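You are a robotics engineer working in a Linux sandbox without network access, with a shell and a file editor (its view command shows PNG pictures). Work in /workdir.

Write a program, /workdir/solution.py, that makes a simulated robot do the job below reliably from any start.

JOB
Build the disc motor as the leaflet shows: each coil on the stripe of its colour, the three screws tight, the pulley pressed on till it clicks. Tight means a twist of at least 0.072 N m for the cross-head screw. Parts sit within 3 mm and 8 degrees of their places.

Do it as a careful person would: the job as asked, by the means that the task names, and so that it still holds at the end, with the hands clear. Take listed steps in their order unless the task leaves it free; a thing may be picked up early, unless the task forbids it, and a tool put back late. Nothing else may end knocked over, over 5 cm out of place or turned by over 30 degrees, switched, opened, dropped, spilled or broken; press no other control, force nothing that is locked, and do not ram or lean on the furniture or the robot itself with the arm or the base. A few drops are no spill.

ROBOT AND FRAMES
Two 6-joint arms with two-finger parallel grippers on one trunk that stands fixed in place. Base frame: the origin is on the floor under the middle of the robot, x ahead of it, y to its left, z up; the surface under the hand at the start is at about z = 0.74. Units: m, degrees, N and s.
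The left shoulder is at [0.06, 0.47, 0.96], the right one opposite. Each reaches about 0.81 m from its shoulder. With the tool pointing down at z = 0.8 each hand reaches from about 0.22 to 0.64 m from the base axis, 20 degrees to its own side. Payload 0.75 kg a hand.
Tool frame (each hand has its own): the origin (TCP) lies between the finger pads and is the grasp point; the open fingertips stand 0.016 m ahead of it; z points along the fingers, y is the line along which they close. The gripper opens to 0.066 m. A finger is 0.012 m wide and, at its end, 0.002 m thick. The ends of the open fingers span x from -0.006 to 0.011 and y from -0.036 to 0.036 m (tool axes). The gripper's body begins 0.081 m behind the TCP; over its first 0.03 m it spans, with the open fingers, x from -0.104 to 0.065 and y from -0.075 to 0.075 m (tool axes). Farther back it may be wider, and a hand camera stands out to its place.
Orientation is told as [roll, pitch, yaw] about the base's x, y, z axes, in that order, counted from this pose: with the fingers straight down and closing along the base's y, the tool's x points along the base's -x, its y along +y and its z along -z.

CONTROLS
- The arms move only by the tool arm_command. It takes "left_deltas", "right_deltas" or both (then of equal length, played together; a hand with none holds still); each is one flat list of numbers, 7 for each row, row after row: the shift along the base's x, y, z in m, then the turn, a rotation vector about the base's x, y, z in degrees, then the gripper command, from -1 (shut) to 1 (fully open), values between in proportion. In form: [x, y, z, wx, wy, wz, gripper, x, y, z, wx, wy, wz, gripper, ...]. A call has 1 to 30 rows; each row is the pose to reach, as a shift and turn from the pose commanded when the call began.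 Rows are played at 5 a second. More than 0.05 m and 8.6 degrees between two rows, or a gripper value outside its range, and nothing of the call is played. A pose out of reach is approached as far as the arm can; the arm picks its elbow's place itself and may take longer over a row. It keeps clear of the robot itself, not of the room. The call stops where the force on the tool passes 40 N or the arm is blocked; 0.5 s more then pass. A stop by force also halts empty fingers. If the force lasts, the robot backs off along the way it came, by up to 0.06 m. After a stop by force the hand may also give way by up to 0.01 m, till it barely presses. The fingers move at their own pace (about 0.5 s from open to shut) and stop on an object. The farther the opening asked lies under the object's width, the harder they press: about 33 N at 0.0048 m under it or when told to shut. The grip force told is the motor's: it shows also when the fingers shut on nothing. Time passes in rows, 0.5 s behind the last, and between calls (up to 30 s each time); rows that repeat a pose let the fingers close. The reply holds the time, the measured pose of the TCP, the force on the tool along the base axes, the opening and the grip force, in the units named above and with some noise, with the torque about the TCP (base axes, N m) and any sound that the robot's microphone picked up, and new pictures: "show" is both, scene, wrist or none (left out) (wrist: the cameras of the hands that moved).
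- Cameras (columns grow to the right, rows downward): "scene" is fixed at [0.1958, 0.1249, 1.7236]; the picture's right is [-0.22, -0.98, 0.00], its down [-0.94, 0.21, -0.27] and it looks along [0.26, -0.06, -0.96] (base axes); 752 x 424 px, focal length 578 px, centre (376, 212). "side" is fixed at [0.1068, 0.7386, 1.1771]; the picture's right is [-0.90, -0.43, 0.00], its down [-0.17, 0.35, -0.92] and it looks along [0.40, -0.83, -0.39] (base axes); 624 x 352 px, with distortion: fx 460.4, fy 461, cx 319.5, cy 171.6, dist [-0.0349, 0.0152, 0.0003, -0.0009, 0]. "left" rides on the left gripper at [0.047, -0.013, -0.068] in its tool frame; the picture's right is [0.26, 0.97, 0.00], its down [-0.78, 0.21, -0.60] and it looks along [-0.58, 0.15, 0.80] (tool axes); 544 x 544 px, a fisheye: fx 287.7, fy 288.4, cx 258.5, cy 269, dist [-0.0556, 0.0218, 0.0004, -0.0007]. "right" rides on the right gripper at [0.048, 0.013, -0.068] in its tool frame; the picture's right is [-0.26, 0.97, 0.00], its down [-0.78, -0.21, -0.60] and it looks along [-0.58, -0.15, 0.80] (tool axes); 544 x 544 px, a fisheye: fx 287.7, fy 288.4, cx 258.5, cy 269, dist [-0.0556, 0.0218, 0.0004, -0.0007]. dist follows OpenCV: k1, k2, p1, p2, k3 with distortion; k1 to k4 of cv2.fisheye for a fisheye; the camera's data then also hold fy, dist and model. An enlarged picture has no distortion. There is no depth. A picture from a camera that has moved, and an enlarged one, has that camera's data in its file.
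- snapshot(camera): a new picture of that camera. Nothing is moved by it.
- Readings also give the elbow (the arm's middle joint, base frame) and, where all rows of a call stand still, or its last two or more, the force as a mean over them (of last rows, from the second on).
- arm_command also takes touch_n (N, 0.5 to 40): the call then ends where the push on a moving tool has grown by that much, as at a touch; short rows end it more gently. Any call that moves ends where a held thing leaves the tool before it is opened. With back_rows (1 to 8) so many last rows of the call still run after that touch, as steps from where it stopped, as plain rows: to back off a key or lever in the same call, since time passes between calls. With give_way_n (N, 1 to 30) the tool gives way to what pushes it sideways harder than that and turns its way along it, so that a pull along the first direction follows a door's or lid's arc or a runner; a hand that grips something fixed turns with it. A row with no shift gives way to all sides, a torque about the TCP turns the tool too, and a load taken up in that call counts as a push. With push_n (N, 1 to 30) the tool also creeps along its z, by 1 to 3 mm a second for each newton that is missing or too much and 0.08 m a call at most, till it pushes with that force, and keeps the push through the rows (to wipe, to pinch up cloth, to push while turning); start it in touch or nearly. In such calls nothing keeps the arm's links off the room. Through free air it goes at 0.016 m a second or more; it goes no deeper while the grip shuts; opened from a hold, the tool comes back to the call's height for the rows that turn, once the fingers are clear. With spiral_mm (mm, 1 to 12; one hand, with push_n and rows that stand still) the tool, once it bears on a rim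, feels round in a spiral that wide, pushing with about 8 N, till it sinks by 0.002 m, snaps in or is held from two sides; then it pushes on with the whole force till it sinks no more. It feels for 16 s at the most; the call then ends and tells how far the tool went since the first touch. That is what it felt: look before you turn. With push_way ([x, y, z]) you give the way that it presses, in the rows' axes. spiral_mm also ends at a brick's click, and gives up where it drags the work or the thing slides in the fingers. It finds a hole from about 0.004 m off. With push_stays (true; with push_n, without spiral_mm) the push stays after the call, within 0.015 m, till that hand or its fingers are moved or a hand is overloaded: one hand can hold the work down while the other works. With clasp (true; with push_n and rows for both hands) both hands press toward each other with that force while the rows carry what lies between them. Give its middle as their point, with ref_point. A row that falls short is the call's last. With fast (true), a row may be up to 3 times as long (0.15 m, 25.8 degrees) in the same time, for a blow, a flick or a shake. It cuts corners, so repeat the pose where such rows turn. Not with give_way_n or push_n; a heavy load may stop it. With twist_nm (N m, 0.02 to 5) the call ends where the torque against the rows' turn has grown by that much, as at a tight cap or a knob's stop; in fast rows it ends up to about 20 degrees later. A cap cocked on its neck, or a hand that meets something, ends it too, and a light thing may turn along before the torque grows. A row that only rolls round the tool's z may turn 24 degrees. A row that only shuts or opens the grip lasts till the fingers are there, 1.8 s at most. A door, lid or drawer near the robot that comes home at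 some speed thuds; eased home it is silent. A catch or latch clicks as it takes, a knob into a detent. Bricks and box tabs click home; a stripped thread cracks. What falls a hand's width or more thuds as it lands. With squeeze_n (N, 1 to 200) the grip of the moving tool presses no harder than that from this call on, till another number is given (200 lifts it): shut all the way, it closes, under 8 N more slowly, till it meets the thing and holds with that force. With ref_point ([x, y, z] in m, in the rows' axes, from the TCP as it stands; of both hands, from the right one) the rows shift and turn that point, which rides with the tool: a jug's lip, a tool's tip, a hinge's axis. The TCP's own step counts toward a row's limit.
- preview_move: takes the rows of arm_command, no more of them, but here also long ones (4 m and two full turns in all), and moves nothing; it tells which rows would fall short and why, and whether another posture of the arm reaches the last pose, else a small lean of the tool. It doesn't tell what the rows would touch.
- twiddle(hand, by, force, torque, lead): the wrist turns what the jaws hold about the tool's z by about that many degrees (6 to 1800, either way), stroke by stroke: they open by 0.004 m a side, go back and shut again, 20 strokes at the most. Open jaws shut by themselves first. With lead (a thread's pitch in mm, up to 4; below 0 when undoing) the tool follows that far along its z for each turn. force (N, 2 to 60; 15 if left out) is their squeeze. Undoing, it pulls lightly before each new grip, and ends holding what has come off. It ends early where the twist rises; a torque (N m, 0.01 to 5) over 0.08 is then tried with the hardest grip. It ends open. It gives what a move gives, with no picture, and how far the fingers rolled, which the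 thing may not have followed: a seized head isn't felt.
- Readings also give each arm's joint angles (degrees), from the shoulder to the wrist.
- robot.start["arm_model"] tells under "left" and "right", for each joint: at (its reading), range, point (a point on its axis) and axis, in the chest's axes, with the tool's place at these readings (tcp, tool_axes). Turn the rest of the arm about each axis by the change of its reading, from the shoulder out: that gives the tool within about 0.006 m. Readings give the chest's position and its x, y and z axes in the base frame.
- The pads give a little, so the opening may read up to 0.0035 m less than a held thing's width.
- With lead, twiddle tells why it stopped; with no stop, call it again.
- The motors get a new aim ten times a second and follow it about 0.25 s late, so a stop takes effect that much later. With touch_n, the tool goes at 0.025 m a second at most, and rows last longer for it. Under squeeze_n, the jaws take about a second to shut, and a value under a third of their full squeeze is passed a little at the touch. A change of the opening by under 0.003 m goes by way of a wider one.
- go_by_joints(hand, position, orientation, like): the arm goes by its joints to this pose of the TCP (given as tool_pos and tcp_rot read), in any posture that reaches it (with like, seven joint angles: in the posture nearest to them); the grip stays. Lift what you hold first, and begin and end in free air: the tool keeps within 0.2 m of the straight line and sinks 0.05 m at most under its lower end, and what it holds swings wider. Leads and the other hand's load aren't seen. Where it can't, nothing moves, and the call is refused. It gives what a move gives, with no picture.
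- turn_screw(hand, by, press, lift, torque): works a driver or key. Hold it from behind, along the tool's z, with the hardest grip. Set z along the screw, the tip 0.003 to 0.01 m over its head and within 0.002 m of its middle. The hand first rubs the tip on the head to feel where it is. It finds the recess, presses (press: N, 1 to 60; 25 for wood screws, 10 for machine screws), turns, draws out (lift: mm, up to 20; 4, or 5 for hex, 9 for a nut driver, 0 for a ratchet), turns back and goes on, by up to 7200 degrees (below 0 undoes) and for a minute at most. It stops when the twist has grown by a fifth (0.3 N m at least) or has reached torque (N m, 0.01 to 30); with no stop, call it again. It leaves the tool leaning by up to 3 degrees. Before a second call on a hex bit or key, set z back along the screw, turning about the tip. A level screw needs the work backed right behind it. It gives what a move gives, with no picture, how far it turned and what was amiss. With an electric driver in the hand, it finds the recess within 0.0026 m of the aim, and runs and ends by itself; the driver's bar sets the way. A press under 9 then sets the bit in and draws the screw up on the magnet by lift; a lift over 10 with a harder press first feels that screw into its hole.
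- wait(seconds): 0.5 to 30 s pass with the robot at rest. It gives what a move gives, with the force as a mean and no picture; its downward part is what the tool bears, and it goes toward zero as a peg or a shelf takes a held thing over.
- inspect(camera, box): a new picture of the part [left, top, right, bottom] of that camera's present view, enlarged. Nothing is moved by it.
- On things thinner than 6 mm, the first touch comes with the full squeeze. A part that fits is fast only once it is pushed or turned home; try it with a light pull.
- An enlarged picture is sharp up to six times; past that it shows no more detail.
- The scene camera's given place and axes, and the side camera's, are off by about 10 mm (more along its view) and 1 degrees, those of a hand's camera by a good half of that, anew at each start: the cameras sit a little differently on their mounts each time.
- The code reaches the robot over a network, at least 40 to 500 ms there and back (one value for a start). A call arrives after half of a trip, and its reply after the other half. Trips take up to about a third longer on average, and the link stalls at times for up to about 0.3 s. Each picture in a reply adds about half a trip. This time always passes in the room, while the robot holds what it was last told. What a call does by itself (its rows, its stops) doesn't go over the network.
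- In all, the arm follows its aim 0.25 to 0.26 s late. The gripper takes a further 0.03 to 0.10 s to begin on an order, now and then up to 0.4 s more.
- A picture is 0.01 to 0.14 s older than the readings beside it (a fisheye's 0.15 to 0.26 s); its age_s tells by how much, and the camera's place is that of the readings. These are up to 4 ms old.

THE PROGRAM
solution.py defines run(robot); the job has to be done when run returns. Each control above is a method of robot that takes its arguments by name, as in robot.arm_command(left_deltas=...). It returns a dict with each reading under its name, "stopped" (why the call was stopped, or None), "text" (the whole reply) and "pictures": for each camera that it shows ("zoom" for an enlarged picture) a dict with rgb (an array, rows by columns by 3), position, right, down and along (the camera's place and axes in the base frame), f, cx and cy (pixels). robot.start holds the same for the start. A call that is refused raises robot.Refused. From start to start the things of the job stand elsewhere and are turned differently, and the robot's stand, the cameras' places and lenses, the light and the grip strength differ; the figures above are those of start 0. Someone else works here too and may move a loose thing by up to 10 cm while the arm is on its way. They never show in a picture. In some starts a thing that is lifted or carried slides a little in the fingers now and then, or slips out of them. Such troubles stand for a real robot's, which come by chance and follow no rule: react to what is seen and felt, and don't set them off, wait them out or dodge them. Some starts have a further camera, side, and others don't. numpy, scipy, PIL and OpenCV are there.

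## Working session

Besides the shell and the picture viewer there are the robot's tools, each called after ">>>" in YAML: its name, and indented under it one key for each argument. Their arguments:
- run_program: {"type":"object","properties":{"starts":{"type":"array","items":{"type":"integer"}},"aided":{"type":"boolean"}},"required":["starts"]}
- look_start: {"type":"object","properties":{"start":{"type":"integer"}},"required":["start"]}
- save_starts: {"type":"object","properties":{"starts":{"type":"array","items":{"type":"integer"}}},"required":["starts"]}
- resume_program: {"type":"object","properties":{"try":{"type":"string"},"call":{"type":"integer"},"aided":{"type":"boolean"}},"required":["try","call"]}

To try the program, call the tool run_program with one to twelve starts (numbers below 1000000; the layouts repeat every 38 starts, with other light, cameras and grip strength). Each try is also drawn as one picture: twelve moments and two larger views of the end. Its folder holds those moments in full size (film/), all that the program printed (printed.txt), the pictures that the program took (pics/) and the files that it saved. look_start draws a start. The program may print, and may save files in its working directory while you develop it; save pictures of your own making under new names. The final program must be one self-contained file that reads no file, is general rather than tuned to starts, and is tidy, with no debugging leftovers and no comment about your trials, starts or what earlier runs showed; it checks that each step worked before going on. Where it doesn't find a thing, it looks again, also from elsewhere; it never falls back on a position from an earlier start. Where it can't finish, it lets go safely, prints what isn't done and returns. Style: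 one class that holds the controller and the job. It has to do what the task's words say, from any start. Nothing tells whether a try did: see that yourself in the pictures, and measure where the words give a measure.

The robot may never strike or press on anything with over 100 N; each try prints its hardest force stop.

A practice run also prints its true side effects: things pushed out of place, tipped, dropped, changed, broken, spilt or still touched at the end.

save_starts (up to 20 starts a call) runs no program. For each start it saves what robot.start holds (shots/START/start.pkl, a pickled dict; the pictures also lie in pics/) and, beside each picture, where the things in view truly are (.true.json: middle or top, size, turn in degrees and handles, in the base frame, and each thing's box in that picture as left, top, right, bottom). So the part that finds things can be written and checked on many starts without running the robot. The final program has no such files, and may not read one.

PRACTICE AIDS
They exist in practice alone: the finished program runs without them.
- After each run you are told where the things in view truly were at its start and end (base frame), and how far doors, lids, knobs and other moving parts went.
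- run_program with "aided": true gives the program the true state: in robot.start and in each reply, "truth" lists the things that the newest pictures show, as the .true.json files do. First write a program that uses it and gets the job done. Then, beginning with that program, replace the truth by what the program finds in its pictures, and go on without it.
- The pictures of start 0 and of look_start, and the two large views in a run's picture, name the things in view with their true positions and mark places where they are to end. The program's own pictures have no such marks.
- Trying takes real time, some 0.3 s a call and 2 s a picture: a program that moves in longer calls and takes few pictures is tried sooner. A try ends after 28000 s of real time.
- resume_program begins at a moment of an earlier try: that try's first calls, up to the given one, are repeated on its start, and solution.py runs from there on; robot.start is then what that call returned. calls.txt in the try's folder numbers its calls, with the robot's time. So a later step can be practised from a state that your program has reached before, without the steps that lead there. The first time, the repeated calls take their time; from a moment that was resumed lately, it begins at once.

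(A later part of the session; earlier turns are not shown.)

```bash
cd /workdir && cat lib.py dev.py xh.py x14.py mk.sh && cat v/q2.py v/q3.py v/q1.py v/q4.py v/q5.py && ls runs/034_start27
```

```text
import os
os.environ.setdefault('OMP_NUM_THREADS','1'); os.environ.setdefault('OPENBLAS_NUM_THREADS','1')
import glob,json,pickle,sys,time
_s=''.join(open(_f).read() for _f in sorted(glob.glob('/workdir/src/[a-y]_*.py'))); open('/workdir/v/all.py','w').write(_s); exec(compile(_s,'/workdir/v/all.py','exec'))
np.set_printoptions(precision=2,suppress=True,linewidth=170)
def load(path,white=(100,105,108)):
    path=path[:-4] if path.endswith('.png') else path
    c=json.load(open(path+'.json')); c['rgb']=cv2.imread(path+'.png')[...,::-1]
    v=make_view(c,np.array(white,float)); v.raw=c['rgb']; return v
def draw(v,shape,at,img=None,sc=1,gamma=1):
    if img is None: img=cv2.resize(((getattr(v,'raw',v.rgb)[...,::-1]/255.)**gamma*255).astype('u1'),None,fx=sc,fy=sc,interpolation=cv2.INTER_CUBIC)
    t=trace(shape,at,v,3,1500)
    if t:
      for p,s in zip(t.pixels,pulls(t,at,1.)[0].max(1)):
        cv2.circle(img,tuple((((p+.5)*sc-.5)*16).astype(int)),10,(0,255,0) if s>0.3 else (255,0,255),-1,cv2.LINE_AA,4)
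    return img
def crop(v,shape,at,size=300,half=None,gamma=.7,centre=None):
    p=project(v,apply(at,shape.ends[:,0])); c=(p.max(0)+p.min(0))/2 if centre is None else project(v,centre); h=half or max(20,(p.max(0)-p.min(0)).max()*.7)
    sc=size/2/h; M=np.array([[sc,0,size/2-c[0]*sc],[0,sc,size/2-c[1]*sc]])
    img=cv2.warpAffine(((getattr(v,'raw',v.rgb)[...,::-1]/255.)**gamma*255).astype('u1'),M,(size,size),flags=cv2.INTER_CUBIC)
    t=trace(shape,at,v,3,500)
    if t:
      for q,s in zip(t.pixels,pulls(t,at,1.)[0].max(1)):
        cv2.circle(img,tuple(((M@np.r_[q,1])*16).astype(int)),9,(0,255,0) if s>0.3 else (255,0,255),-1,cv2.LINE_AA,4)
    return img
def tile(ims,cols,path='/workdir/v/a.png',labels=None):
    ims=[i.copy() for i in ims]
    for i,l in zip(ims,labels or []): cv2.putText(i,str(l),(3,14),0,.45,(0,255,255),1,cv2.LINE_AA)
    ims+=[np.zeros_like(ims[0])]*(-len(ims)%cols)
    cv2.imwrite(path,np.vstack([np.hstack(ims[i:i+cols]) for i in range(0,len(ims),cols)]))
DEG=np.array([1,1,1,57.296,57.296,57.296])
def bundle(build,p,fixed,groups,searches=(8,5,3,3),firm=firmness(20,10),wd=0.3):
    """groups: list of [views, pose]; fits the dimensions p"""
    names=[k for k in p if k not in fixed]; p=dict(p); n=len(names); poses=[g[1] for g in groups]
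    for srch in searches:
        s=build(p); poses=[fit(s,a,g[0],firm,(srch,),600,g[1]).at for a,g in zip(poses,groups)]
        D=[(build({**p,k:p[k]+0.01}).ends-s.ends)/0.01 for k in names]
        N=n+6*len(groups); x=np.zeros(N); T=[]
        for i,(g,a) in enumerate(zip(groups,poses)):
            for v in g[0]:
                t=trace(s,a,v,srch,600)
                if not t: continue
                S=slopes(t,a); J=np.zeros((len(S),N)); J[:,n+6*i:n+6*i+6]=S
                for j,d in enumerate(D): J[:,j]=(((d[t.edge,0]*(1-t.share[:,None])+d[t.edge,1]*t.share[:,None])@a[:3,:3].T)*S[:,:3]).sum(1)
                T.append((t,J))
        for sp in np.geomspace(srch/2,0.8,8):
            H=np.zeros((N,N)); H[:n,:n]=np.eye(n)*wd; H[n:,n:]=np.kron(np.eye(len(groups)),firm); g=-H@x
            for t,J in T:
                m=t.found-(J@x)[:,None]; pu=t.strength*np.exp(-.5*(m/sp)**2); to=pu.sum(1); W=J.T/(to+.15)/sp**2
                H+=W*to@J; g+=W@(pu*m).sum(1)
            x+=np.linalg.solve(H,g)
        for j,k in enumerate(names): p[k]+=x[j]
        poses=[nudge(a,x[n+6*i:n+6*i+6]) for i,a in enumerate(poses)]
    sd=np.sqrt(np.diag(np.linalg.inv(H)))
    print(' '.join(f'{k}={p[k]:.2f}({sd[j]:.2f})' for j,k in enumerate(names)))
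    return p,poses

ALLKINDS={k.name:k for k in KIT}
class Unpick(pickle.Unpickler):
    def persistent_load(self,p): return ALLKINDS[p[1]] if p[0]=='kind' else cv2.imdecode(np.frombuffer(p[1],'u1'),1).astype(np.float32)
def state(run,n):
    run=sorted(glob.glob('/workdir/runs/'+run+'*'),key=len)[0]; d=MotorBuilder.__new__(MotorBuilder); vars(d).update(Unpick(open(run+'/state_%d.pkl'%n,'rb')).load()); d.note=lambda *a:print(*[round(float(x),2) if isinstance(x,(float,np.floating)) else x for x in a]); return d
def getrun(run,only=None):
    run=sorted(glob.glob('/workdir/runs/'+run+'*'),key=len)[0]; L=Record(**Unpick(open(run+'/log.pkl','rb')).load()); L.dir=run
    files=[f for f in sorted(glob.glob(run+'/pics/*.png'),key=lambda f:int(f.split('/')[-1].split('_')[0])) if '/000_' not in f]
    L.views=[]
    for s,f in zip(L.shots,files[len(files)-len(L.shots):]):
        if only and s['n'] not in only: continue
        v=Record(**s); v.raw=cv2.imread(f)[...,::-1]; v.rgb=cv2.GaussianBlur(v.raw.astype(np.float32),(0,0),.8); v.file=f
        v.arm=[a for a in L.arms if a.hand==s['hand']][0]; L.views.append(v)
    return L
def truth(start):
    T=[]
    for f in sorted(glob.glob(f'/workdir/shots/{start}/pics/*.true.json')):
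        J=json.load(open(f))
        for t in (J if isinstance(J,list) else J.get('things',[])):
            if not any(t['name']==u['name'] and t['centre']==u['centre'] for u in T): T.append(t)
    return T
def base_of(start):
    T=truth(start)
    for key,d in (('board',(-30,0)),('plate',(41,-190)),('screwdriver',(-115,-239))):
        for t in T:
            if key in t['name']: return np.array([t['centre'][0]*1000-d[0],t['centre'][1]*1000-d[1],749])
def plot(series,size=(330,260),title=''):
    im=np.full((size[1],size[0],3),255,'u1'); A=np.concatenate([np.c_[x,y] for x,y in series]); lo,hi=A.min(0),A.max(0); hi=np.maximum(hi,lo+1e-6)
    f=lambda p:((p-lo)/(hi-lo)*(size[0]-50,-(size[1]-45))+(40,size[1]-20))
    for (x,y),c in zip(series,[(200,0,0),(0,0,200),(0,140,0),(0,140,200),(140,0,140),(0,0,0)]*9):
        P=f(np.c_[x,y]).astype(np.int32); cv2.polylines(im,[P],False,c,1,cv2.LINE_AA); [cv2.circle(im,tuple(map(int,p)),2,c,-1) for p in P]
    for t,p in (('%.2f'%lo[0],(35,size[1]-4)),('%.2f'%hi[0],(size[0]-45,size[1]-4)),('%.2f'%lo[1],(0,size[1]-20)),('%.2f'%hi[1],(0,30)),(title,(60,14))): cv2.putText(im,t,p,0,.4,(0,0,0),1,cv2.LINE_AA)
    return im
KINDS=(('red coil', COILS[RED]), ('yellow coil', COILS[YELLOW]), ('blue coil', COILS[BLUE]), ('bearing', BEARING), ('sleeve', SLEEVE),('pulley', PULLEY), ('head screw', SCREW), ('rotor', ROTOR), ('plate', PLATE))
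def true_parts(start):
    b=base_of(start); out=[]
    for t in truth(start):
        k=next((k for key,k in KINDS if key in t['name']),None)
        if k: out.append(Record(kind=k,c=np.array(t['centre'])*1000-b,yaw=t['yaw'],tilt=t['tilt']))
    return out
SET=(1,5,8,9,13,14,16,19,21,22)
import pickle, time, traceback, sys, copy, os
np.set_printoptions(precision=2, suppress=True, linewidth=200)
DEG = np.array([1, 1, 1, 57.296, 57.296, 57.296])
ALLKINDS = {k.name: k for k in KIT}


class Pick(pickle.Pickler):
    def persistent_id(self, o):
        if isinstance(o, Record) and 'grips' in vars(o) and ALLKINDS.get(o.name) is o: return ('kind', o.name)
        if isinstance(o, np.ndarray) and o.ndim == 3 and o.shape[2] == 3 and o.dtype == np.float32 and o.shape[0] > 100:
            return ('rgb', cv2.imencode('.jpg', o.round().astype('u1'), [1, 95])[1].tobytes())


class Unpick(pickle.Unpickler):
    def persistent_load(self, p):
        return ALLKINDS[p[1]] if p[0] == 'kind' else cv2.imdecode(np.frombuffer(p[1], 'u1'), 1).astype(np.float32)


class Dev(MotorBuilder):
    def __init__(self, robot):
        self.n, self.notes, self.shots, self.calls, self.t = 0, open('notes.txt', 'w'), [], [], 0
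        self.pic0 = {k: v for k, v in robot.start.get('pictures', {}).items()}
        if RESUME:
            self.robot = robot
            vars(self).update(Unpick(open(RESUME, 'rb')).load())
            robot.start['pictures'] = pickle.load(open(RESUME.rsplit('/', 1)[0] + '/pic0.pkl', 'rb'))
            self.pic0 = robot.start['pictures']; self.shots = []; self.calls = []
            self.relink()
        else:
            MotorBuilder.__init__(self, robot)
        pickle.dump(self.pic0, open('pic0.pkl', 'wb'))

    def relink(self):
        for old, new in zip(sum(self.steps, []), sum(leaflet_steps(self.stripes), [])):
            vars(old).update({k: v for k, v in vars(new).items() if k not in ('thing', 'fast', 'cross', 'bitten', 'turned')})
        fresh = MotorBuilder.__new__(MotorBuilder)
        for k, v in EXTRA.items(): vars(self).setdefault(k, v)

    def note(self, *a):
        print('%d t%.0f' % (self.n, self.t), *[round(float(x), 2) if isinstance(x, (float, np.floating)) else x for x in a], file=self.notes, flush=True)

    def truths(self):
        return [(t['yaw'], t['centre']) for t in self.reply.get('truth', []) if ('head screw' in t['name'] or 'driver' in t['name']) and t['centre'][2] > 0.8]

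    def call(self, name, **k):
        try:
            r = MotorBuilder.call(self, name, **k)
        except self.robot.Refused as e:
            self.note('REFUSED', name, e); raise
        self.n += 1; self.t = r.get('time_s', self.t); self.reply = {a: b for a, b in r.items() if a != 'pictures'}
        self.calls.append((self.n, name, k, self.reply, [a.aim for a in self.arms]))
        odd = [l for l in r['text'].split('\n') if any(w in l for w in ('sound', 'hear', 'click', 'thud', 'crack'))]
        if r.get('stopped') or odd:
            self.note('STOP/SOUND', name, r.get('stopped'), odd)
        return r

    def look(self, arm, *a, **k):
        v = MotorBuilder.look(self, arm, *a, **k)
        v.n = self.n; v.held = arm.held and arm.held.kind.name; v.hold = arm.hold; v.why = sys._getframe(1).f_code.co_name
        self.shots.append({**{k: x for k, x in vars(v).items() if k not in ('rgb', 'arm')}, 'hand': arm.hand}); return v

    def advance(self, slots):
        self.checkpoint()
        try:
            return MotorBuilder.advance(self, slots)
        except Exception as e:
            self.note('SETBACK', repr(e), traceback.format_exc() if not isinstance(e, RuntimeError) else ''); raise
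        finally:
            if os.path.exists('/workdir/STOP') or time.time() > self.until: raise KeyboardInterrupt('stopped by hand')

    def checkpoint(self, tag=''):
        state = {k: v for k, v in vars(self).items() if k not in ('robot', 'notes', 'shots', 'calls', 'pic0', 'until')}
        Pick(open('state_%d.pkl' % self.n, 'wb')).dump(state); self.note('CHECKPOINT', tag)

    def dump(self):
        Pick(open('log.pkl', 'wb')).dump(dict(shots=self.shots, calls=self.calls, base=self.base, arms=self.arms, things=self.things, stripes=self.stripes, steps=self.steps))


EXTRA = {}


def run(robot):
    d = Dev(robot); t0, c0 = time.time(), time.process_time(); d.until = t0 + 1e9
    try:
        experiment(d)
    except BaseException:
        d.note('CRASH', traceback.format_exc()); print(traceback.format_exc().strip().split('\n')[-1])
    d.dump(); print('real %.0f cpu %.0f robot %.0f calls %d' % (time.time() - t0, time.process_time() - c0, d.t, d.n))


def start_of(d):
    p = np.array(d.robot.start['left_tool_pos'])
    return next((int(s) for s in os.listdir('/workdir/shots') if np.abs(np.array(pickle.load(open('/workdir/shots/%s/start.pkl' % s, 'rb'))['left_tool_pos']) - p).max() < 6e-4), -1)


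def steps(d, which, minutes=1e5):
    d.until = time.time() + 60 * minutes
    if not RESUME: d.take_stock(d.survey())
    for k in which: d.complete(d.steps[k])
    d.checkpoint('end'); d.withdraw()




def experiment(d):
    steps(d, range(8), 170)
#!/bin/bash
# mk.sh experiment.py [resume state]  |  mk.sh final
cd /workdir
if [ "$1" = final ]; then cat src/[a-z]_*.py | grep -v '^ *self\.note(' > solution.py; else
{ cat src/[a-y]_*.py; if [ -n "$2" ]; then echo "RESUME='/workdir/runs/$2'"; else echo "RESUME=None"; fi; cat dev.py xh.py $1; } > solution.py; fi
python3 -c "import ast;ast.parse(open('solution.py').read())"
import re,glob,sys,numpy as np
for f in sorted(glob.glob('/workdir/runs/%s*/notes.txt'%sys.argv[1])):
    out=[];cur=None
    for l in open(f):
        w=l.replace('[',' ').replace(']',' ').split()
        if len(w)<3: continue
        if w[2]=='fan': cur=dict(n=w[0],t=int(w[1][1:]),fan=' '.join(w[3:7]),h=[],z=[],z2=[],lug=[],miss=0,end='',off=[]); out.append(cur)
        if cur is None or cur['end']: continue
        if w[2]=='lug': cur['lug'].append(float(w[3]))
        if w[2]=='screw': cur['h'].append(float(w[4]))
        if w[2]=='at' and w[3]=='head': cur['z'].append(float(w[6]))
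        if w[2]=='stroke': cur['z2'].append(float(w[-1])); cur['miss']+=float(w[4])<6.5; cur['off'].append(np.hypot(float(w[-3]),float(w[-2])))
        if w[2]=='SETBACK': cur['end']='FAIL'; cur['dt']=int(w[1][1:])-cur['t']
        if w[2]=='CHECKPOINT': cur['end']='ok'; cur['dt']=int(w[1][1:])-cur['t']
    for c in out:
        if c['h']: print(f.split('/')[-2][-7:],c['n'].rjust(4),c['fan'].ljust(18),c['end'].ljust(4),'dt',c.get('dt'),'n',len(c['h']),'h %.1f>%.1f'%(c['h'][0],c['h'][-1]),'miss',c['miss'],'lug %.2f min %.2f'%(np.median(c['lug']),min(c['lug'])),'z %.1f z2 %.1f off %.1f max %.1f'%(np.median(c['z'] or [0]),np.median(c['z2'] or [0]),np.median(c['off'] or [0]),max(c['off'] or [0])))
import re,glob,sys,numpy as np
wrap=lambda a,p:(a+p/2)%p-p/2
for f in sorted(glob.glob('/workdir/runs/03[34]*/notes.txt')):
    out=[];cur=None
    for l in open(f):
        w=l.replace('[',' ').replace(']',' ').split()
        if len(w)<3: continue
        if w[2]=='fan': cur=dict(n=w[0],fan=' '.join(w[3:7]),s=[],end='',last=None); out.append(cur)
        if cur is None or cur['end']: continue
        if w[2]=='screw':
            if cur['last'] is None: cur['h0']=float(w[4])
            else: cur['s'].append((*cur['last'],-float(w[6]),float(w[4])))
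        if w[2]=='stroke': cur['last']=(int(w[3]),float(w[4]))
        if w[2] in('SETBACK','CHECKPOINT'): cur['end']=w[2][0]
    for c in out:
        if c.get('h0',0)>4 and len(c['s'])>6:
            txt=[];tot=0
            for sw,gap,d,h in c['s']:
                adv=sw+wrap(d-sw+15,90)-15 if sw<=100 and sw>60 or sw==300 else wrap(d-sw+35,90)+sw-35
                if sw==140 and abs(d)<6: adv=d
                tot+=adv; txt.append('%d%s%s'%(adv,'' if sw in(300,100,90,80) else '/%d'%sw,'!' if gap<6.5 else ''))
            big=int(c['fan'].split()[-1])==300
            print(f.split('/')[-2][-2:],c['fan'].ljust(16),c['end'],'h0 %.1f tot %d:'%(c['h0'],tot),' '.join(txt[:14] if big else txt[-11:]))
exec(open('/workdir/lib.py').read())
run=sys.argv[1]; a,b=int(sys.argv[2]),int(sys.argv[3])
L=getrun(run,list(range(a,b+1)))
for n,name,k,r,aims in L.calls[a-1:b]:
    if name!='arm_command': print(n,name); continue
    h='left' if 'left_deltas' in k else 'right'; arm=[x for x in L.arms if x.hand==h][0]; rows=np.reshape(k[h+'_deltas'],(-1,7))
    T=true_tool(arm,joints(arm,read_pose(r,h)))
    print(n,h,len(rows),'t%.0f'%r['time_s'],'tip',apply(T,TIP).round(1),'tilt %.1f'%angle(T[:3,2],-UP),'q',np.degrees(joints(arm,read_pose(r,h))).round(1),'gap %.1f'%(r[h+'_finger_gap']*1000),r[h+'_wrist_force'],r['stopped'] and r['stopped'][:60])
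ims=[cv2.resize(((v.raw[...,::-1]/255.)**.7*255).astype('u1'),(400,400)) for v in L.views]
tile(ims,4,labels=[v.n for v in L.views])
exec(open('/workdir/lib.py').read())
run=sys.argv[1]; ns=[int(a) for a in sys.argv[2:]]
L=getrun(run,ns)
ims=[cv2.resize(((v.raw[...,::-1]/255.)**.7*255).astype('u1'),(380,380)) for v in L.views]
tile(ims,4,labels=[v.n for v in L.views])
exec(open('/workdir/lib.py').read())
run=sys.argv[1]; a,b=int(sys.argv[2]),int(sys.argv[3])
L=getrun(run,[1])
for n,name,k,r,aims in L.calls[a-1:b]:
    if name not in('arm_command','go_by_joints'): print(n,name); continue
    h=k.get('hand') or ('left' if 'left_deltas' in k else 'right'); i=h=='left'; arm=L.arms[i]
    q=joints(arm,read_pose(r,h)); T=true_tool(arm,q); nxt=L.calls[n][4][i]
    print(n,name[:3],h,'tip',apply(T,TIP).round(1),'q',np.degrees(q).round(1),'aim-q',np.degrees(joints(arm,nxt)-q).round(1),'gap %.1f'%(r[h+'_finger_gap']*1000),r[h+'_wrist_force'],r['stopped'] and r['stopped'][:60],[l[:120] for l in r['text'].split('\n') if 'reach' in l])
print([np.degrees(a.sag) for a in L.arms],[np.r_[np.degrees(a.errors[:6]),a.errors[6:9]] for a in L.arms])
calls.txt
film
film.png
log.pkl
notes.txt
pic0.pkl
pics
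printed.txt
solution.py
state_125.pkl
state_138.pkl
state_162.pkl
state_185.pkl
state_198.pkl
state_222.pkl
state_235.pkl
state_262.pkl
state_285.pkl
state_298.pkl
state_325.pkl
state_346.pkl
state_368.pkl
state_37.pkl
state_388.pkl
state_390.pkl
state_392.pkl
state_413.pkl
state_527.pkl
state_611.pkl
state_64.pkl
state_681.pkl
state_748.pkl
state_774.pkl
state_796.pkl
state_809.pkl
state_85.pkl
state_98.pkl
```

```bash
cd /workdir && cat v/mock.py && grep -n -A75 "fan" runs/034_start27/notes.txt | grep -v settle | cut -c1-170 | head -90
```

```text
"""Smoke test: an ideal robot, and vision that believes its guesses.  mock.py RUN STATE [final]"""
exec(open('/workdir/lib.py').read())
import traceback
run,n=sys.argv[1],int(sys.argv[2]); d=state(run,n); quiet=len(sys.argv)<4
folder=sorted(glob.glob('/workdir/runs/'+run+'*'),key=len)[0]
pic0=pickle.load(open(folder+'/pic0.pkl','rb'))
vars(d).update({k:v for k,v in dict(leeway=0.0).items() if k not in vars(d)})
for old,new in zip(sum(d.steps,[]),sum(leaflet_steps(d.stripes),[])): vars(old).update({k:v for k,v in vars(new).items() if k not in ('thing','fast','cross','bitten','turned')})
class Mock:
    class Refused(Exception): pass
    def __init__(s): s.start=dict(pictures=pic0); s.pose={a.hand:a.aim.copy() for a in d.arms}; s.open={a.hand:66. for a in d.arms}; s.t=0; s.calls=0; s.pics=0
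    def reply(s,**k):
        r=dict(stopped=None,text='a click' if WHERE[0]=='press' else '',time_s=s.t,**k); s.calls+=1
        for a in d.arms:
            h=a.hand; q=joints(a,s.pose[h]); q=q-(joints(a,aim_for(a,q))-q); T=frames(a,q)[0]
            r.update({h+'_tool_pos':T[:3,3]/1000,h+'_tcp_rot':Rotation.from_matrix(T[:3,:3]@FINGERS_DOWN).as_euler('xyz',degrees=True),h+'_finger_gap':max(s.open[h],WIDTH[0])/1000,h+'_wrist_force':[0,0,0],h+'_wrist_torque':[0,0,0],h+'_finger_force':0})
        return r
    def arm_command(s,left_deltas=None,right_deltas=None,**k):
        h='left' if left_deltas else 'right'; rows=np.reshape(left_deltas or right_deltas,(-1,7)); json.dumps([left_deltas,right_deltas,k]); assert 1<=len(rows)<=30
        assert np.linalg.norm(np.diff(np.r_[np.zeros((1,3)),rows[:,:3]],axis=0),axis=1).max()<0.05
        s.pose[h]=nudge(s.pose[h],np.r_[rows[-1,:3]*1000,np.radians(rows[-1,3:6])]); s.open[h]=(rows[-1,6]+1)*33; s.t+=len(rows)*.2+.8
        return s.reply()
    def go_by_joints(s,hand,position,orientation):
        s.pose[hand]=pose(Rotation.from_euler('xyz',orientation,degrees=True).as_matrix()@FINGERS_DOWN,np.array(position)*1000); return s.reply()
    def picture(s,camera):
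        a=[a for a in d.arms if a.hand==camera][0]; T=a.read@a.camera; s.pics+=1; s.t+=.5
        return {**pic0[camera],'position':T[:3,3]/1000,'right':T[:3,0],'down':T[:3,1],'along':T[:3,2]}
    def snapshot(s,camera): return s.reply(pictures={camera:s.picture(camera)})
    def inspect(s,camera,box): json.dumps(box); return s.reply(pictures={'zoom':s.picture(camera)})
WHERE,WIDTH,CROSS=[''],[9.],[0.]
def fit(shape,guess,views,firm,searches,count=200,prior=None): return Record(at=guess,score=0.8,count=300,info=np.eye(6))
def likeness(*a): return 0.8
def strip_support(*a): return 0.
def cross_angle(*a): return wrap(CROSS[0],90)
def wrapm(name,before):
    f=getattr(MotorBuilder,name)
    def g(self,*a,**k):
        before(*a,**k); WHERE[0]=name; r=f(self,*a,**k); WHERE[0]=''; return r
    setattr(MotorBuilder,name,g)
wrapm('take',lambda p:WIDTH.__setitem__(0,p.grip.width-1)); wrapm('run_down',lambda *a:WIDTH.__setitem__(0,8.)); wrapm('press',lambda *a:0); wrapm('twist',lambda *a:CROSS.__setitem__(0,CROSS[0]-25))
call=MotorBuilder.call
def call2(self,name,**k): self.reply=call(self,name,**k); return self.reply
MotorBuilder.call=call2; MotorBuilder.truths=lambda s:''
adv=MotorBuilder.advance
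def adv2(self,slots):
    try: adv(self,slots)
    except Exception as e:
        if not isinstance(e,RuntimeError): traceback.print_exc(); sys.exit()
        raise
MotorBuilder.advance=adv2
if quiet: d.note=lambda *a:print(*a) if 'PLAN' in str(a[0]) and os.environ.get('P') else None
d.robot=Mock(); t0=time.process_time()
for k in eval(os.environ.get('STEPS','range(8)')): d.complete(d.steps[k]); print('step',k,'robot %.0f calls %d pics %d cpu %.0f'%(d.robot.t,d.robot.calls,d.robot.pics,time.process_time()-t0),flush=True)
d.withdraw()
370:413 t850 fan right 4 150 300 3.82
371-416 t860  work 0.71 0.74 212 [ 0.45 -0.08 -0.09  0.14 -0.35 -0.02]
372-417 t860  lug 0.71 225 [-0.22 -0.09 -0.17]
373-417 t860  head 0.65 138 [4.44 0.13 0.7 ] [ 0.23 -0.17 -0.26]
374-417 t860 screw 0 4.44 16.25 16.25 0
375-418 t863  at head [ 0.53 -1.01  1.46]
376-421 t869  stroke 300 7.8 32.8 -0.02 [ 0.19 -1.1   1.47]
377-425 t875  lug 0.6 228 [-0.27 -1.77  0.09]
378-425 t875  head 0.64 137 [3.73 0.25 0.5 ] [ 0.18 -1.85 -0.01]
379-425 t875 screw 1 3.73 -9.64 -25.89 0
380-425 t875  at head [ 0.17  0.02 -0.27]
381-428 t882  stroke 300 7.7 32.9 -0.03 [-0.15 -0.15 -0.28]
382-432 t888  lug 0.61 212 [-0.27 -0.93 -0.16]
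383-432 t888  head 0.63 137 [3.25 0.57 0.27] [ 0.18 -1.01 -0.25]
384-432 t888 screw 2 3.25 -42.53 -32.89 0
385-432 t888  at head [0.19 1.05 1.24]
386-435 t895  stroke 300 7.8 33.3 0.03 [0.38 0.76 0.62]
387-439 t901  lug 0.66 203 [ 0.1   0.29 -0.14]
388-439 t901  head 0.63 137 [2.75 0.45 0.22] [ 0.56  0.21 -0.23]
389-439 t901 screw 3 2.75 23.81 -23.66 0
390-439 t901  at head [-0.15  0.86  0.29]
391-442 t907  stroke 300 7.7 33.6 -0.01 [0.31 0.23 0.58]
392-446 t913  lug 0.64 204 [-0.33 -0.47 -0.2 ]
393-446 t913  head 0.65 137 [1.96 0.54 0.53] [ 0.12 -0.55 -0.29]
394-446 t913 screw 4 1.96 -5.5 -29.32 0
398-449 t918  at head [0.16 0.27 0.79]
399-452 t924  stroke 300 7.7 32.3 -0.03 [0.33 0.61 1.55]
400-456 t930  lug 0.65 200 [-0.1  -0.06 -0.14]
401-456 t930  head 0.65 137 [1.3  0.56 0.42] [ 0.35 -0.14 -0.23]
402-456 t930 screw 5 1.3 -41.34 -35.84 0
403-456 t930  at head [-0.22  0.89  0.98]
404-459 t936  stroke 300 7.6 34.2 -0.03 [0.06 0.3  2.26]
405-463 t942  lug 0.66 202 [-0.02 -0.23 -0.27]
406-463 t942  head 0.64 137 [0.39 0.62 0.66] [ 0.43 -0.31 -0.36]
407-463 t942 screw 6 0.39 22.99 -25.67 0
411-466 t947  at head [0.13 0.08 1.02]
412-467 t950  stroke 140 7.5 32.9 -0.0 [1.2  1.6  2.08]
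413-469 t953  lug 0.69 204 [ 0.23  0.05 -0.04]
414-469 t953  head 0.64 137 [0.07 0.63 1.47] [ 0.68 -0.03 -0.13]
415-469 t953 screw 7 0.07 -28.62 38.39 0
419-472 t958  at head [-1.09  0.03  2.2 ]
420-473 t961  stroke 140 7.5 33.1 -0.05 [0.88 1.45 4.15]
421-475 t964  lug 0.65 208 [-0.31 -0.2  -0.03]
422-475 t964  head 0.63 137 [-0.5   0.71  1.95] [ 0.14 -0.28 -0.13]
423-475 t964 screw 8 -0.5 20.57 -40.81 0
425-476 t966  at head [0.45 0.81 0.95]
426-477 t969  stroke 140 7.2 33.6 -0.08 [0.92 1.   1.53]
427-479 t972  lug 0.67 201 [-0.15  0.57 -0.08]
428-479 t972  head 0.61 138 [-0.95  0.47  2.3 ] [ 0.31  0.49 -0.17]
429-479 t972 screw 9 -0.95 -10.18 -30.75 0
432-481 t975  at head [ 0.39 -0.02  0.95]
433-482 t978 STOP/SOUND arm_command stopped in row 11 (right hand): the held thing left the tool; the commanded pose is now the measured one []
434-483 t979  stroke 140 0.0 25.7 -0.03 [ 2.15 -4.43  2.58]
435-485 t982  lug 0.66 191 [ 1.03  2.95 -0.17]
436-485 t982  head 0.69 69 [-1.23  0.74  2.81] [ 1.48  2.87 -0.26]
437-485 t982 screw 10 -1.23 0.61 10.79 0
440-488 t987  at head [ 0.51 -0.7   0.31]
441-489 t990 STOP/SOUND arm_command stopped in row 9 (right hand): the held thing left the tool; the commanded pose is now the measured one []
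442-490 t991  stroke 140 0.0 25.7 -0.03 [ 4.49 -5.09  3.17]
443-492 t994  lug 0.62 191 [-0.44  0.28 -0.22]
444-492 t994  head 0.62 127 [-1.19  0.62  2.47] [ 0.01  0.2  -0.31]
445-492 t994 screw 11 -1.19 -7.57 -8.18 0
--
488:527 t1055 fan right 4 150 300 1.53
489-529 t1060  work 0.65 0.72 303 [ 0.26  0.4  -0.06 -0.05 -0.34 -0.57]
490-530 t1060  lug 0.62 228 [-0.22  0.01 -0.31]
491-530 t1060  head 0.59 138 [5.41 0.39 0.9 ] [ 0.04  0.41 -0.37]
492-530 t1060 screw 0 5.41 -19.01 -19.01 0
493-531 t1062  at head [ 0.2  -0.74  0.68]
494-534 t1068  stroke 300 7.9 33.1 0.01 [-0.46 -0.    0.58]
495-538 t1074  lug 0.53 216 [-1.25  0.3  -0.16]
496-538 t1074  head 0.61 137 [4.49 0.34 0.73] [-0.99  0.69 -0.22]
497-538 t1074 screw 1 4.49 -43.15 -24.15 0
499-539 t1076  at head [-0.39  1.15  1.25]
500-542 t1082  stroke 300 7.7 33.1 -0.01 [ 1.09 -0.01  1.34]
501-546 t1088  lug 0.48 227 [ 0.33 -0.01 -0.08]
502-546 t1088  head 0.6 137 [3.95 0.4  0.63] [ 0.59  0.39 -0.14]
503-546 t1088 screw 2 3.95 16.13 -30.72 0
506-548 t1092  at head [-0.17 -0.31  0.61]
507-551 t1098  stroke 300 7.8 33.4 -0.08 [ 0.58 -0.57  1.21]
508-555 t1104  lug 0.5 214 [-0.24 -0.14 -0.09]
509-555 t1104  head 0.59 137 [3.26 0.41 0.63] [ 0.03  0.25 -0.15]
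510-555 t1104 screw 3 3.26 -15.47 -31.59 0
513-557 t1107  at head [-0.57  1.04  1.82]
514-560 t1113  stroke 300 7.8 33.1 -0.07 [ 0.35 -0.38  1.92]
515-564 t1119  lug 0.5 224 [-0.29  0.36  0.13]
516-564 t1119  head 0.59 137 [2.51 0.31 0.8 ] [-0.03  0.76  0.07]
517-564 t1119 screw 4 2.51 -39.56 -24.09 0
519-565 t1121  at head [0.42 0.24 0.74]
520-568 t1127  stroke 300 8.0 32.5 0.03 [ 0.8  -0.14  1.03]
```

```bash
cd /workdir && python3 v/q2.py 034 && python3 v/q3.py | cut -c1-190
```

```text
start26  408 right 32 50 100    ok   dt 318 n 29 h 4.7>0.1 miss 0 lug 0.48 min 0.39 z 1.9 z2 2.1 off 2.7 max 4.7
start26  555 right 4 150 300    FAIL dt 49 n 3 h 5.3>3.8 miss 0 lug 0.51 min 0.14 z 0.7 z2 0.9 off 0.7 max 0.7
start27  413 right 4 150 300    ok   dt 205 n 17 h 4.4>-0.8 miss 5 lug 0.65 min 0.51 z 1.0 z2 2.2 off 1.3 max 9.2
start27  527 right 4 150 300    ok   dt 145 n 11 h 5.4>0.3 miss 0 lug 0.48 min 0.45 z 1.6 z2 1.8 off 0.9 max 1.7
start27  611 right 0 150 300    ok   dt 128 n 12 h 5.5>0.1 miss 0 lug 0.51 min 0.47 z 0.8 z2 0.8 off 0.9 max 1.9
start28  456 right 32 50 100    ok   dt 317 n 28 h 5.0>-0.1 miss 0 lug 0.54 min 0.48 z 1.3 z2 1.6 off 1.8 max 4.6
start28  589 right 4 150 300    FAIL dt 40 n 2 h 5.4>4.5 miss 0 lug 0.61 min 0.18 z 1.1 z2 0.6 off 1.0 max 1.2
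start29  455 right 26 50 100    ok   dt 336 n 27 h 4.9>-0.1 miss 0 lug 0.53 min 0.47 z 1.7 z2 1.5 off 0.3 max 1.6
start29  586 right 4 150 300    FAIL dt 130 n 8 h 5.5>0.5 miss 0 lug 0.65 min 0.06 z 1.6 z2 1.8 off 0.9 max 1.8
start29  656 right 4 150 300    FAIL dt 186 n 13 h 0.7>0.4 miss 13 lug 0.59 min 0.18 z 1.9 z2 3.1 off 6.3 max 7.0
start29  764 right 4 150 300    FAIL dt 27 n 1 h 0.9>0.9 miss 1 lug 0.38 min 0.04 z 2.5 z2 3.7 off 5.7 max 5.7
start30  425 right 38 40 80     ok   dt 342 n 32 h 4.9>-0.4 miss 0 lug 0.48 min 0.44 z 1.2 z2 1.2 off 3.8 max 5.4
start30  579 left 4 150 300     ok   dt 273 n 26 h 5.3>0.6 miss 18 lug 0.66 min 0.52 z 0.6 z2 1.4 off 5.6 max 7.5
start30  746 left 4 150 300     FAIL dt 68 n 5 h 0.7>1.1 miss 5 lug 0.60 min 0.22 z 0.8 z2 2.4 off 5.5 max 6.3
start30  788 left 4 150 300     FAIL dt 255 n 24 h 0.9>0.5 miss 24 lug 0.68 min 0.34 z 0.4 z2 4.6 off 3.9 max 9.1
start30  937 left 4 150 300     FAIL dt 203 n 16 h 0.8>0.7 miss 16 lug 0.66 min 0.35 z 7.5 z2 13.4 off 2.8 max 6.5
start30 1062 left 32 50 100     ok   dt 30 n 3 h -0.2>-0.3 miss 0 lug 0.68 min 0.67 z 1.0 z2 1.7 off 0.9 max 1.2
start30 1078 right 4 150 300    ok   dt 142 n 11 h 5.8>-0.1 miss 0 lug 0.53 min 0.46 z 1.7 z2 2.2 off 1.7 max 2.5
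start31  470 left 44 40 90      FAIL dt 198 n 18 h 4.6>1.8 miss 1 lug 0.46 min 0.14 z 0.9 z2 2.1 off 2.1 max 4.5
start31  542 left 38 40 90      FAIL dt 20 n 1 h 1.2>1.2 miss 0 lug 0.53 min 0.43 z 1.3 z2 1.9 off 1.3 max 1.3
start31  553 left 44 40 90      FAIL dt 133 n 11 h 1.4>0.6 miss 3 lug 0.51 min 0.30 z 1.3 z2 2.6 off 1.4 max 6.1
start31  625 left 44 40 90      FAIL dt 61 n 5 h 0.2>0.5 miss 1 lug 0.47 min 0.29 z 1.2 z2 2.4 off 1.0 max 4.1
start32  445 right 32 50 100    ok   dt 315 n 27 h 5.2>-0.2 miss 0 lug 0.60 min 0.53 z 1.4 z2 1.5 off 1.2 max 1.8
start32  576 right 4 150 300    FAIL dt 54 n 3 h 5.6>4.0 miss 0 lug 0.63 min 0.12 z 1.0 z2 0.8 off 1.1 max 1.4
start33  570 right 4 150 300    FAIL dt 58 n 3 h 4.3>3.4 miss 1 lug 0.58 min 0.11 z -1.0 z2 -0.2 off 2.8 max 6.0
start33  600 right 4 150 300    FAIL dt 20 n 1 h 2.9>2.9 miss 0 lug 0.53 min 0.41 z 0.6 z2 1.5 off 3.2 max 3.2
start33  613 right 4 150 300    FAIL dt 38 n 2 h 2.1>1.1 miss 1 lug 0.58 min 0.40 z 1.3 z2 2.6 off 3.1 max 5.5
start33  635 right 4 150 300    FAIL dt 86 n 7 h 0.6>1.2 miss 3 lug 0.52 min 0.38 z 1.0 z2 2.3 off 2.3 max 9.3
start33  691 right 4 150 300    ok   dt 24 n 3 h -0.2>-0.5 miss 0 lug 0.61 min 0.59 z 1.2 z2 2.1 off 1.3 max 1.4
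start33  708 right 0 150 300    ok   dt 119 n 10 h 5.4>0.3 miss 0 lug 0.50 min 0.48 z 1.4 z2 1.4 off 1.5 max 2.1
start33  786 right 0 150 300    ok   dt 125 n 11 h 5.7>-0.1 miss 0 lug 0.50 min 0.46 z 1.4 z2 1.3 off 1.0 max 1.4
start34  551 right 32 50 90     ok   dt 338 n 29 h 4.5>-0.2 miss 0 lug 0.55 min 0.51 z 1.5 z2 1.9 off 2.4 max 4.0
start34  698 right 4 150 300    ok   dt 365 n 26 h 5.6>0.7 miss 18 lug 0.57 min 0.50 z 2.2 z2 2.7 off 5.1 max 8.1
start34  910 right 4 150 300    ok   dt 349 n 26 h 0.7>0.6 miss 26 lug 0.60 min 0.53 z 2.3 z2 3.7 off 6.7 max 8.2
start34 1115 right 4 150 300    FAIL dt 63 n 4 h 0.9>0.6 miss 4 lug 0.60 min 0.21 z 2.8 z2 3.7 off 6.3 max 7.0
start34 1151 right 4 150 300    ok   dt 344 n 26 h 0.7>0.7 miss 26 lug 0.62 min 0.57 z 2.4 z2 3.4 off 6.7 max 7.8
start34 1354 left 4 150 300     ok   dt 55 n 4 h 1.0>0.7 miss 1 lug 0.63 min 0.56 z 3.6 z2 2.6 off 2.9 max 3.7
start34 1383 right 0 150 300    ok   dt 353 n 26 h 5.9>0.8 miss 17 lug 0.65 min 0.47 z 1.3 z2 1.5 off 7.1 max 8.3
start34 1585 right 0 150 300    ok   dt 42 n 4 h 0.9>0.3 miss 1 lug 0.55 min 0.43 z 1.3 z2 1.4 off 2.2 max 8.1
start35  412 right 32 50 100    ok   dt 301 n 29 h 5.0>-0.2 miss 0 lug 0.56 min 0.50 z 1.0 z2 1.1 off 1.5 max 3.2
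start35  534 right 4 150 300    FAIL dt 140 n 10 h 5.5>0.6 miss 1 lug 0.57 min 0.21 z 1.5 z2 1.8 off 1.2 max 7.6
start35  619 right 4 150 300    ok   dt 51 n 5 h 0.9>0.4 miss 2 lug 0.58 min 0.56 z 2.1 z2 2.9 off 2.3 max 4.7
start35  651 right 0 150 300    ok   dt 113 n 10 h 5.7>0.2 miss 0 lug 0.50 min 0.44 z 0.7 z2 0.6 off 1.2 max 2.2
start36  376 right 4 150 300    ok   dt 217 n 18 h 4.9>0.1 miss 7 lug 0.67 min 0.58 z 0.6 z2 1.8 off 2.2 max 6.7
start36  509 right 4 150 300    FAIL dt 143 n 11 h 5.0>0.1 miss 3 lug 0.59 min 0.48 z 1.1 z2 1.6 off 1.0 max 5.9
start36  598 right 4 150 300    ok   dt 53 n 5 h 0.6>0.4 miss 2 lug 0.58 min 0.51 z 1.8 z2 2.4 off 3.8 max 7.2
start37  445 right 32 40 90     ok   dt 276 n 28 h 4.9>-0.2 miss 0 lug 0.54 min 0.49 z 0.8 z2 1.1 off 2.2 max 5.0
start37  555 right 4 150 300    FAIL dt 62 n 4 h 5.5>3.6 miss 0 lug 0.57 min 0.21 z 0.4 z2 0.9 off 1.5 max 2.2
start37  590 right 4 150 300    FAIL dt 16 n 1 h -2.1>-2.1 miss 1 lug 0.39 min 0.37 z 0.3 z2 -0.4 off 1.6 max 1.6
t1 right 0 150 300  C h0 5.7 tot 2172: 293 277 302 292 294 301 296 109/140 3/140 0/40
t1 right 4 150 300  C h0 5.5 tot 2181: 304 292 290 301 301 291 298 99/140 1/140 0/40
11 right 26 60 100  S h0 5.5 tot 2162: 98 101 101 58/60 59/60 100 103 62/60 56/60 62/60 63!
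16 right 0 150 300  C h0 5.0 tot 2189: 293 294 299 302 295 299 304 100/140 0/140! 0/140! 0/140! 0/140! -3/140! 0/140!
16 right 0 150 300  C h0 4.8 tot 2185: 300 294 299 301 295 299 142/140 142/140 108/140 3/140! -3/140! 1/140 0/40
22 right 0 150 300  C h0 5.2 tot 2186: 307 293 300 306 295 298 302 76/140! 4/140 0/40
t5 right 38 50 90   C h0 5.0 tot 2176: 89 90 91 90 66/60 37/60 64/60 53/60 51/60 0/60 1/40
t9 right 4 150 300  C h0 5.7 tot 2368: 297 295 298 301 294 299 302 278 0/40
t9 left 38 40 90     h0 4.8 tot 2161: 90 90 88 91 59/60 60/60 58/60 62/60 49/60 1/60 0/40
26 right 32 50 100  C h0 4.7 tot 2193: 97 66/60 58/60 56/60 67/60 56/60 57/60 26/60 16/60 0/60 0/40
27 right 4 150 300  C h0 4.4 tot 2548: 295 302 293 299 305 295 141/140 130/140 120/140 79/140! 98/140! 3/140! 99/140! 77/140!
27 right 4 150 300  C h0 5.4 tot 2194: 294 300 301 294 297 294 301 108/140 1/140 0/40
27 right 0 150 300  C h0 5.5 tot 2182: 297 293 300 299 296 298 141/140 142/140 110/140 1/140 0/40
28 right 32 50 100  C h0 5.0 tot 2178: 102 54/60 62/60 62/60 56/60 62/60 61/60 55/60 63/60 0/60 0/40
29 right 26 50 100  C h0 4.9 tot 2182: 98 100 102 61/60 61/60 101 59/60 56/60 46/60 0/60 4/40
29 right 4 150 300  S h0 5.5 tot 1991: 317 279 297 244 264 294 292
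30 right 38 40 80   C h0 4.9 tot 2186: 79 81 82 66/60 53/60 61/60 66/60 54/60 32/60 0/60 0/40
30 left 4 150 300   C h0 5.3 tot 2386: 298 295 298 298 300 301 300 106/140 0/140! 0/140! 0/140! 0/140! 0/140! 1/140!
30 right 4 150 300  C h0 5.8 tot 2189: 296 298 302 295 293 294 303 99/140 4/140 0/40
31 left 44 40 90    S h0 4.6 tot 1513: 73 87 90 89 91 89 89 90 87 80 89
32 right 32 50 100  C h0 5.2 tot 2181: 99 98 98 93 64/60 59/60 55/60 65/60 55/60 0/60 0/40
33 right 0 150 300  C h0 5.4 tot 2089: 299 299 293 297 295 303 297 3/140 0/40
33 right 0 150 300  C h0 5.7 tot 2192: 308 294 298 305 295 298 141/140 246 2/140 1/40
34 right 32 50 90   C h0 4.5 tot 2177: 91 90 90 68/60 54/60 62/60 62/60 57/60 59/60 1/60 1/40
34 right 4 150 300  C h0 5.6 tot 2697: 296 301 273! 295 297 295 290 291 103/140 79/140! 3/140! -2/140! 0/140! 96/140!
34 right 0 150 300  C h0 5.9 tot 2268: 296 304 294 293 305 295 137/140 140/140 103/140 1/140! -4/140! -3/140! 5/140! 5/140!
35 right 32 50 100  C h0 5.0 tot 2239: 99 59/60 59/60 63/60 58/60 59/60 62/60 58/60 17/60 1/60 1/40
35 right 4 150 300  S h0 5.5 tot 2216: 294 301 296 297 305 296 298 129/140 -3/140!
35 right 0 150 300  C h0 5.7 tot 2176: 298 301 298 297 302 295 298 83/140 0/40
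36 right 4 150 300  C h0 4.9 tot 2445: 303 293 288 299 296 292 292 107/140 -3/140! 5/140! 78/140! 83/140! 102/140! 3/140!
36 right 4 150 300  S h0 5.0 tot 2183: 293 297 291 300 295 298 303 104/140 0/140! -1/140!
37 right 32 40 90   C h0 4.9 tot 2175: 90 91 91 89 92 63/60 89 58/60 54/60 6/60 0/40
```

```bash
cd /workdir && awk '$1>=589 && $1<=606' runs/034_start28/notes.txt | cut -c1-170; python3 v/q1.py 034_start28 590 606 | cut -c1-200
```

```text
589 t1213 CHECKPOINT 
589 t1213 fan right 4 150 300 4.37
591 t1221  work 0.68 0.76 377 [ 0.1   0.87  0.81 -0.09 -0.1  -0.8 ]
592 t1221  lug 0.64 241 [-0.24  0.19 -0.79]
592 t1221  head 0.68 137 [5.39 0.17 0.5 ] [-0.14  1.06  0.01]
592 t1221 screw 0 5.39 12.29 12.29 0
594 t1225      settle [-0.44 -0.55 -3.03] [0.14 0.   0.23] [-0.    0.37  0.  ] [1. 1. 1.]
595 t1226      settle [ 0.12  0.11 -2.33] [0.25 0.   0.7 ] [-0.    0.41  0.33] [1. 1. 1.]
595 t1226  at head [1.09 0.15 1.85]
598 t1232  stroke 300 7.7 31.7 -0.03 [0.89 0.11 1.06]
602 t1238  lug 0.61 248 [ 0.23  0.32 -0.49]
602 t1238  head 0.68 136 [4.46 0.07 0.38] [0.34 1.19 0.32]
602 t1238 screw 1 4.46 -25.13 -37.41 0
603 t1240      settle [-1.17 -1.44 -4.69] [0.39 0.   0.79] [ 0.    1.78 -0.81] [1. 1. 1.]
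603 t1240  at head [-0.13  0.27  0.38]
606 t1245  stroke 300 8.1 32.3 -0.01 [-0.12 -1.17  0.2 ]
590 right 21 t1221 tip [445.5 -20.7 833.6] tilt 3.9 q [  48.5  -23.1   28.7    3.3   80.4 -148.4] gap 19.3 [-9.5, -9.3, -3.4] None
591 snapshot
592 inspect
593 right 6 t1224 tip [448.  -18.7 821.7] tilt 4.1 q [  48.5  -21.7   28.2    3.1   79.2 -148.3] gap 19.3 [-10.7, -13.4, -1.6] None
594 right 3 t1225 tip [447.6 -19.2 821. ] tilt 3.9 q [  48.5  -21.6   28.2    3.1   79.4 -148.4] gap 19.3 [-8.7, -10.2, -1.8] None
595 right 3 t1226 tip [448.6 -18.9 820. ] tilt 4.0 q [  48.5  -21.4   28.1    3.    79.2 -148.4] gap 19.3 [8.3, 11.4, 1.2] None
596 right 9 t1229 tip [443.8 -23.6 819.2] tilt 3.8 q [ 48.4 -21.5  28.3   3.   79.2 -10.2] gap 7.5 [-6.7, -6.4, -0.2] None
597 right 6 t1231 tip [444.6 -17.  819.1] tilt 4.1 q [ 48.5 -21.6  28.5   2.9  78.8 128.4] gap 7.9 [-2.2, -1.9, 0.1] None
598 right 3 t1232 tip [446.  -16.9 819.2] tilt 4.2 q [ 48.5 -21.7  28.8   2.9  78.6 151.7] gap 7.7 [15.3, 18.4, 1.3] None
599 right 9 t1235 tip [440.8 -21.1 817.1] tilt 4.2 q [ 48.7 -22.   29.7   3.   78.   13.6] gap 19.1 [0.1, 0.5, -1.8] None
600 right 6 t1237 tip [448.7 -18.  825.5] tilt 4.7 q [  48.6  -22.    28.2    2.9   79.  -125. ] gap 19.1 [-4.9, -6.1, 1.0] None
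601 right 3 t1238 tip [448.7 -16.9 822.8] tilt 4.6 q [  48.6  -21.8   28.4    2.8   78.6 -148.3] gap 19.1 [7.8, 9.1, 1.6] None
602 inspect
603 right 3 t1240 tip [447.6 -18.4 817.9] tilt 3.9 q [  48.6  -21.3   28.2    2.8   79.  -148.4] gap 19.1 [-6.7, -8.1, -3.0] None
604 right 9 t1242 tip [443.6 -23.2 817.9] tilt 4.0 q [ 48.5 -21.7  29.    2.8  78.5 -10.4] gap 8.1 [5.7, 6.6, -0.9] None
605 right 6 t1244 tip [444.1 -18.  817.7] tilt 4.0 q [ 48.6 -21.8  29.3   2.7  78.4 128. ] gap 8.1 [-3.6, -2.8, 0.0] None
606 right 3 t1245 tip [445.2 -17.9 817.7] tilt 4.1 q [ 48.6 -21.9  29.4   2.8  78.3 151.3] gap 8.1 [-0.6, -0.1, 0.2] None
```

```bash
cd /workdir && awk '$1>=606 && $1<=615' runs/034_start28/notes.txt | cut -c1-170; python3 v/q5.py 034_start28 595 611 | cut -c1-220; python3 v/q4.py 034_start28 592 602 610 611
```

```text
606 t1245  stroke 300 8.1 32.3 -0.01 [-0.12 -1.17  0.2 ]
610 t1251  lug 0.18 223 [-3.5   3.1   0.04]
610 t1251  head 0.15 48 [-0.66  0.32  0.76] [0.1  0.87 0.81]
611 t1253 SETBACK RuntimeError("the screw at 120 degrees can't be made out") 
611 t1253 CHECKPOINT 
611 t1253 fan right 4 150 300 4.43
613 t1257  work 0.12 0.15 370 [ 0.13 -0.71 -1.48 -0.73  0.04  0.07]
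613 t1257  work 0.18 0.16 367 [-1.46 -0.8  -6.03  3.06 -0.21 -4.78]
614 t1257  lug 0.12 271 [-1.4   2.22  0.1 ]
614 t1257  head 0.11 115 [-1.72  0.29  0.78] [-1.46 -0.8  -6.03]
615 t1260 SETBACK RuntimeError("the screw at 120 degrees can't be made out") 
615 t1260 CHECKPOINT 
595 arm right tip [448.6 -18.9 820. ] q [  48.5  -21.4   28.1    3.    79.2 -148.4] aim-q [ 0.  -1.1 -0.7  0.1  0.1 -0. ] gap 19.3 [8.3, 11.4, 1.2] None []
596 arm right tip [443.8 -23.6 819.2] q [ 48.4 -21.5  28.3   3.   79.2 -10.2] aim-q [ 0.  -1.2 -0.8  0.  -0.2  0.4] gap 7.5 [-6.7, -6.4, -0.2] None []
597 arm right tip [444.6 -17.  819.1] q [ 48.5 -21.6  28.5   2.9  78.8 128.4] aim-q [-0.1 -1.1 -1.   0.   0.2  0.3] gap 7.9 [-2.2, -1.9, 0.1] None []
598 arm right tip [446.  -16.9 819.2] q [ 48.5 -21.7  28.8   2.9  78.6 151.7] aim-q [-0.  -1.  -1.3  0.   0.5 -0.1] gap 7.7 [15.3, 18.4, 1.3] None []
599 arm right tip [440.8 -21.1 817.1] q [ 48.7 -22.   29.7   3.   78.   13.6] aim-q [-0.2 -1.  -1.4 -0.1  0.5 -0.5] gap 19.1 [0.1, 0.5, -1.8] None []
600 arm right tip [448.7 -18.  825.5] q [  48.6  -22.    28.2    2.9   79.  -125. ] aim-q [-0.1 -1.   0.   0.  -0.5 -0.4] gap 19.1 [-4.9, -6.1, 1.0] None []
601 arm right tip [448.7 -16.9 822.8] q [  48.6  -21.8   28.4    2.8   78.6 -148.3] aim-q [-0.1 -1.1 -0.2  0.1 -0.2 -0. ] gap 19.1 [7.8, 9.1, 1.6] None []
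602 inspect
603 arm right tip [447.6 -18.4 817.9] q [  48.6  -21.3   28.2    2.8   79.  -148.4] aim-q [ 0.  -1.5 -0.1  0.  -0.5  0.1] gap 19.1 [-6.7, -8.1, -3.0] None []
604 arm right tip [443.6 -23.2 817.9] q [ 48.5 -21.7  29.    2.8  78.5 -10.4] aim-q [ 0.1 -0.8 -1.4 -0.   0.4  0.7] gap 8.1 [5.7, 6.6, -0.9] None []
605 arm right tip [444.1 -18.  817.7] q [ 48.6 -21.8  29.3   2.7  78.4 128. ] aim-q [ 0.1 -0.7 -1.7  0.1  0.5  0.8] gap 8.1 [-3.6, -2.8, 0.0] None []
606 arm right tip [445.2 -17.9 817.7] q [ 48.6 -21.9  29.4   2.8  78.3 151.3] aim-q [ 0.1 -0.7 -1.8  0.   0.6  0.4] gap 8.1 [-0.6, -0.1, 0.2] None []
607 arm right tip [433.  -22.8 814.2] q [ 49.1 -22.   30.1   3.   79.1  14.3] aim-q [-0.6 -1.2 -1.2 -0.3 -0.9 -1.2] gap 18.7 [-8.8, -9.5, 0.3] None []
608 arm right tip [445.8 -28.3 812.8] q [  48.3  -22.    30.5    2.7   78.8 -124.8] aim-q [ 0.3 -1.2 -1.6  0.1 -0.7 -0.7] gap 17.4 [-2.2, -3.3, 0.9] None []
609 arm right tip [450.  -30.5 813.4] q [  47.8  -21.9   30.2    2.4   79.  -148.4] aim-q [ 0.7 -1.3 -1.4  0.4 -0.9  0. ] gap 17.8 [-12.6, -16.5, -1.4] None []
610 inspect
611 arm right tip [450.2 -30.5 840.3] q [  47.8  -23.4   27.9    2.4   82.6 -148.3] aim-q [-0.  -0.9 -0.8  0.   0.1 -0.1] gap 18.9 [11.1, 12.8, 0.7] None []
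[array([ 0.13,  0.22, -0.18,  0.06, -0.05,  0.12]), array([ 0.03, -0.02,  0.15, -0.01, -0.13, -0.04])] [array([ 0.01, -0.12,  0.06, -2.69, -0.06, -1.33, -0.55, -6.42,  0.18]), array([ -0.  ,  -0.01,  -0.36,   2.06,   0.8
```

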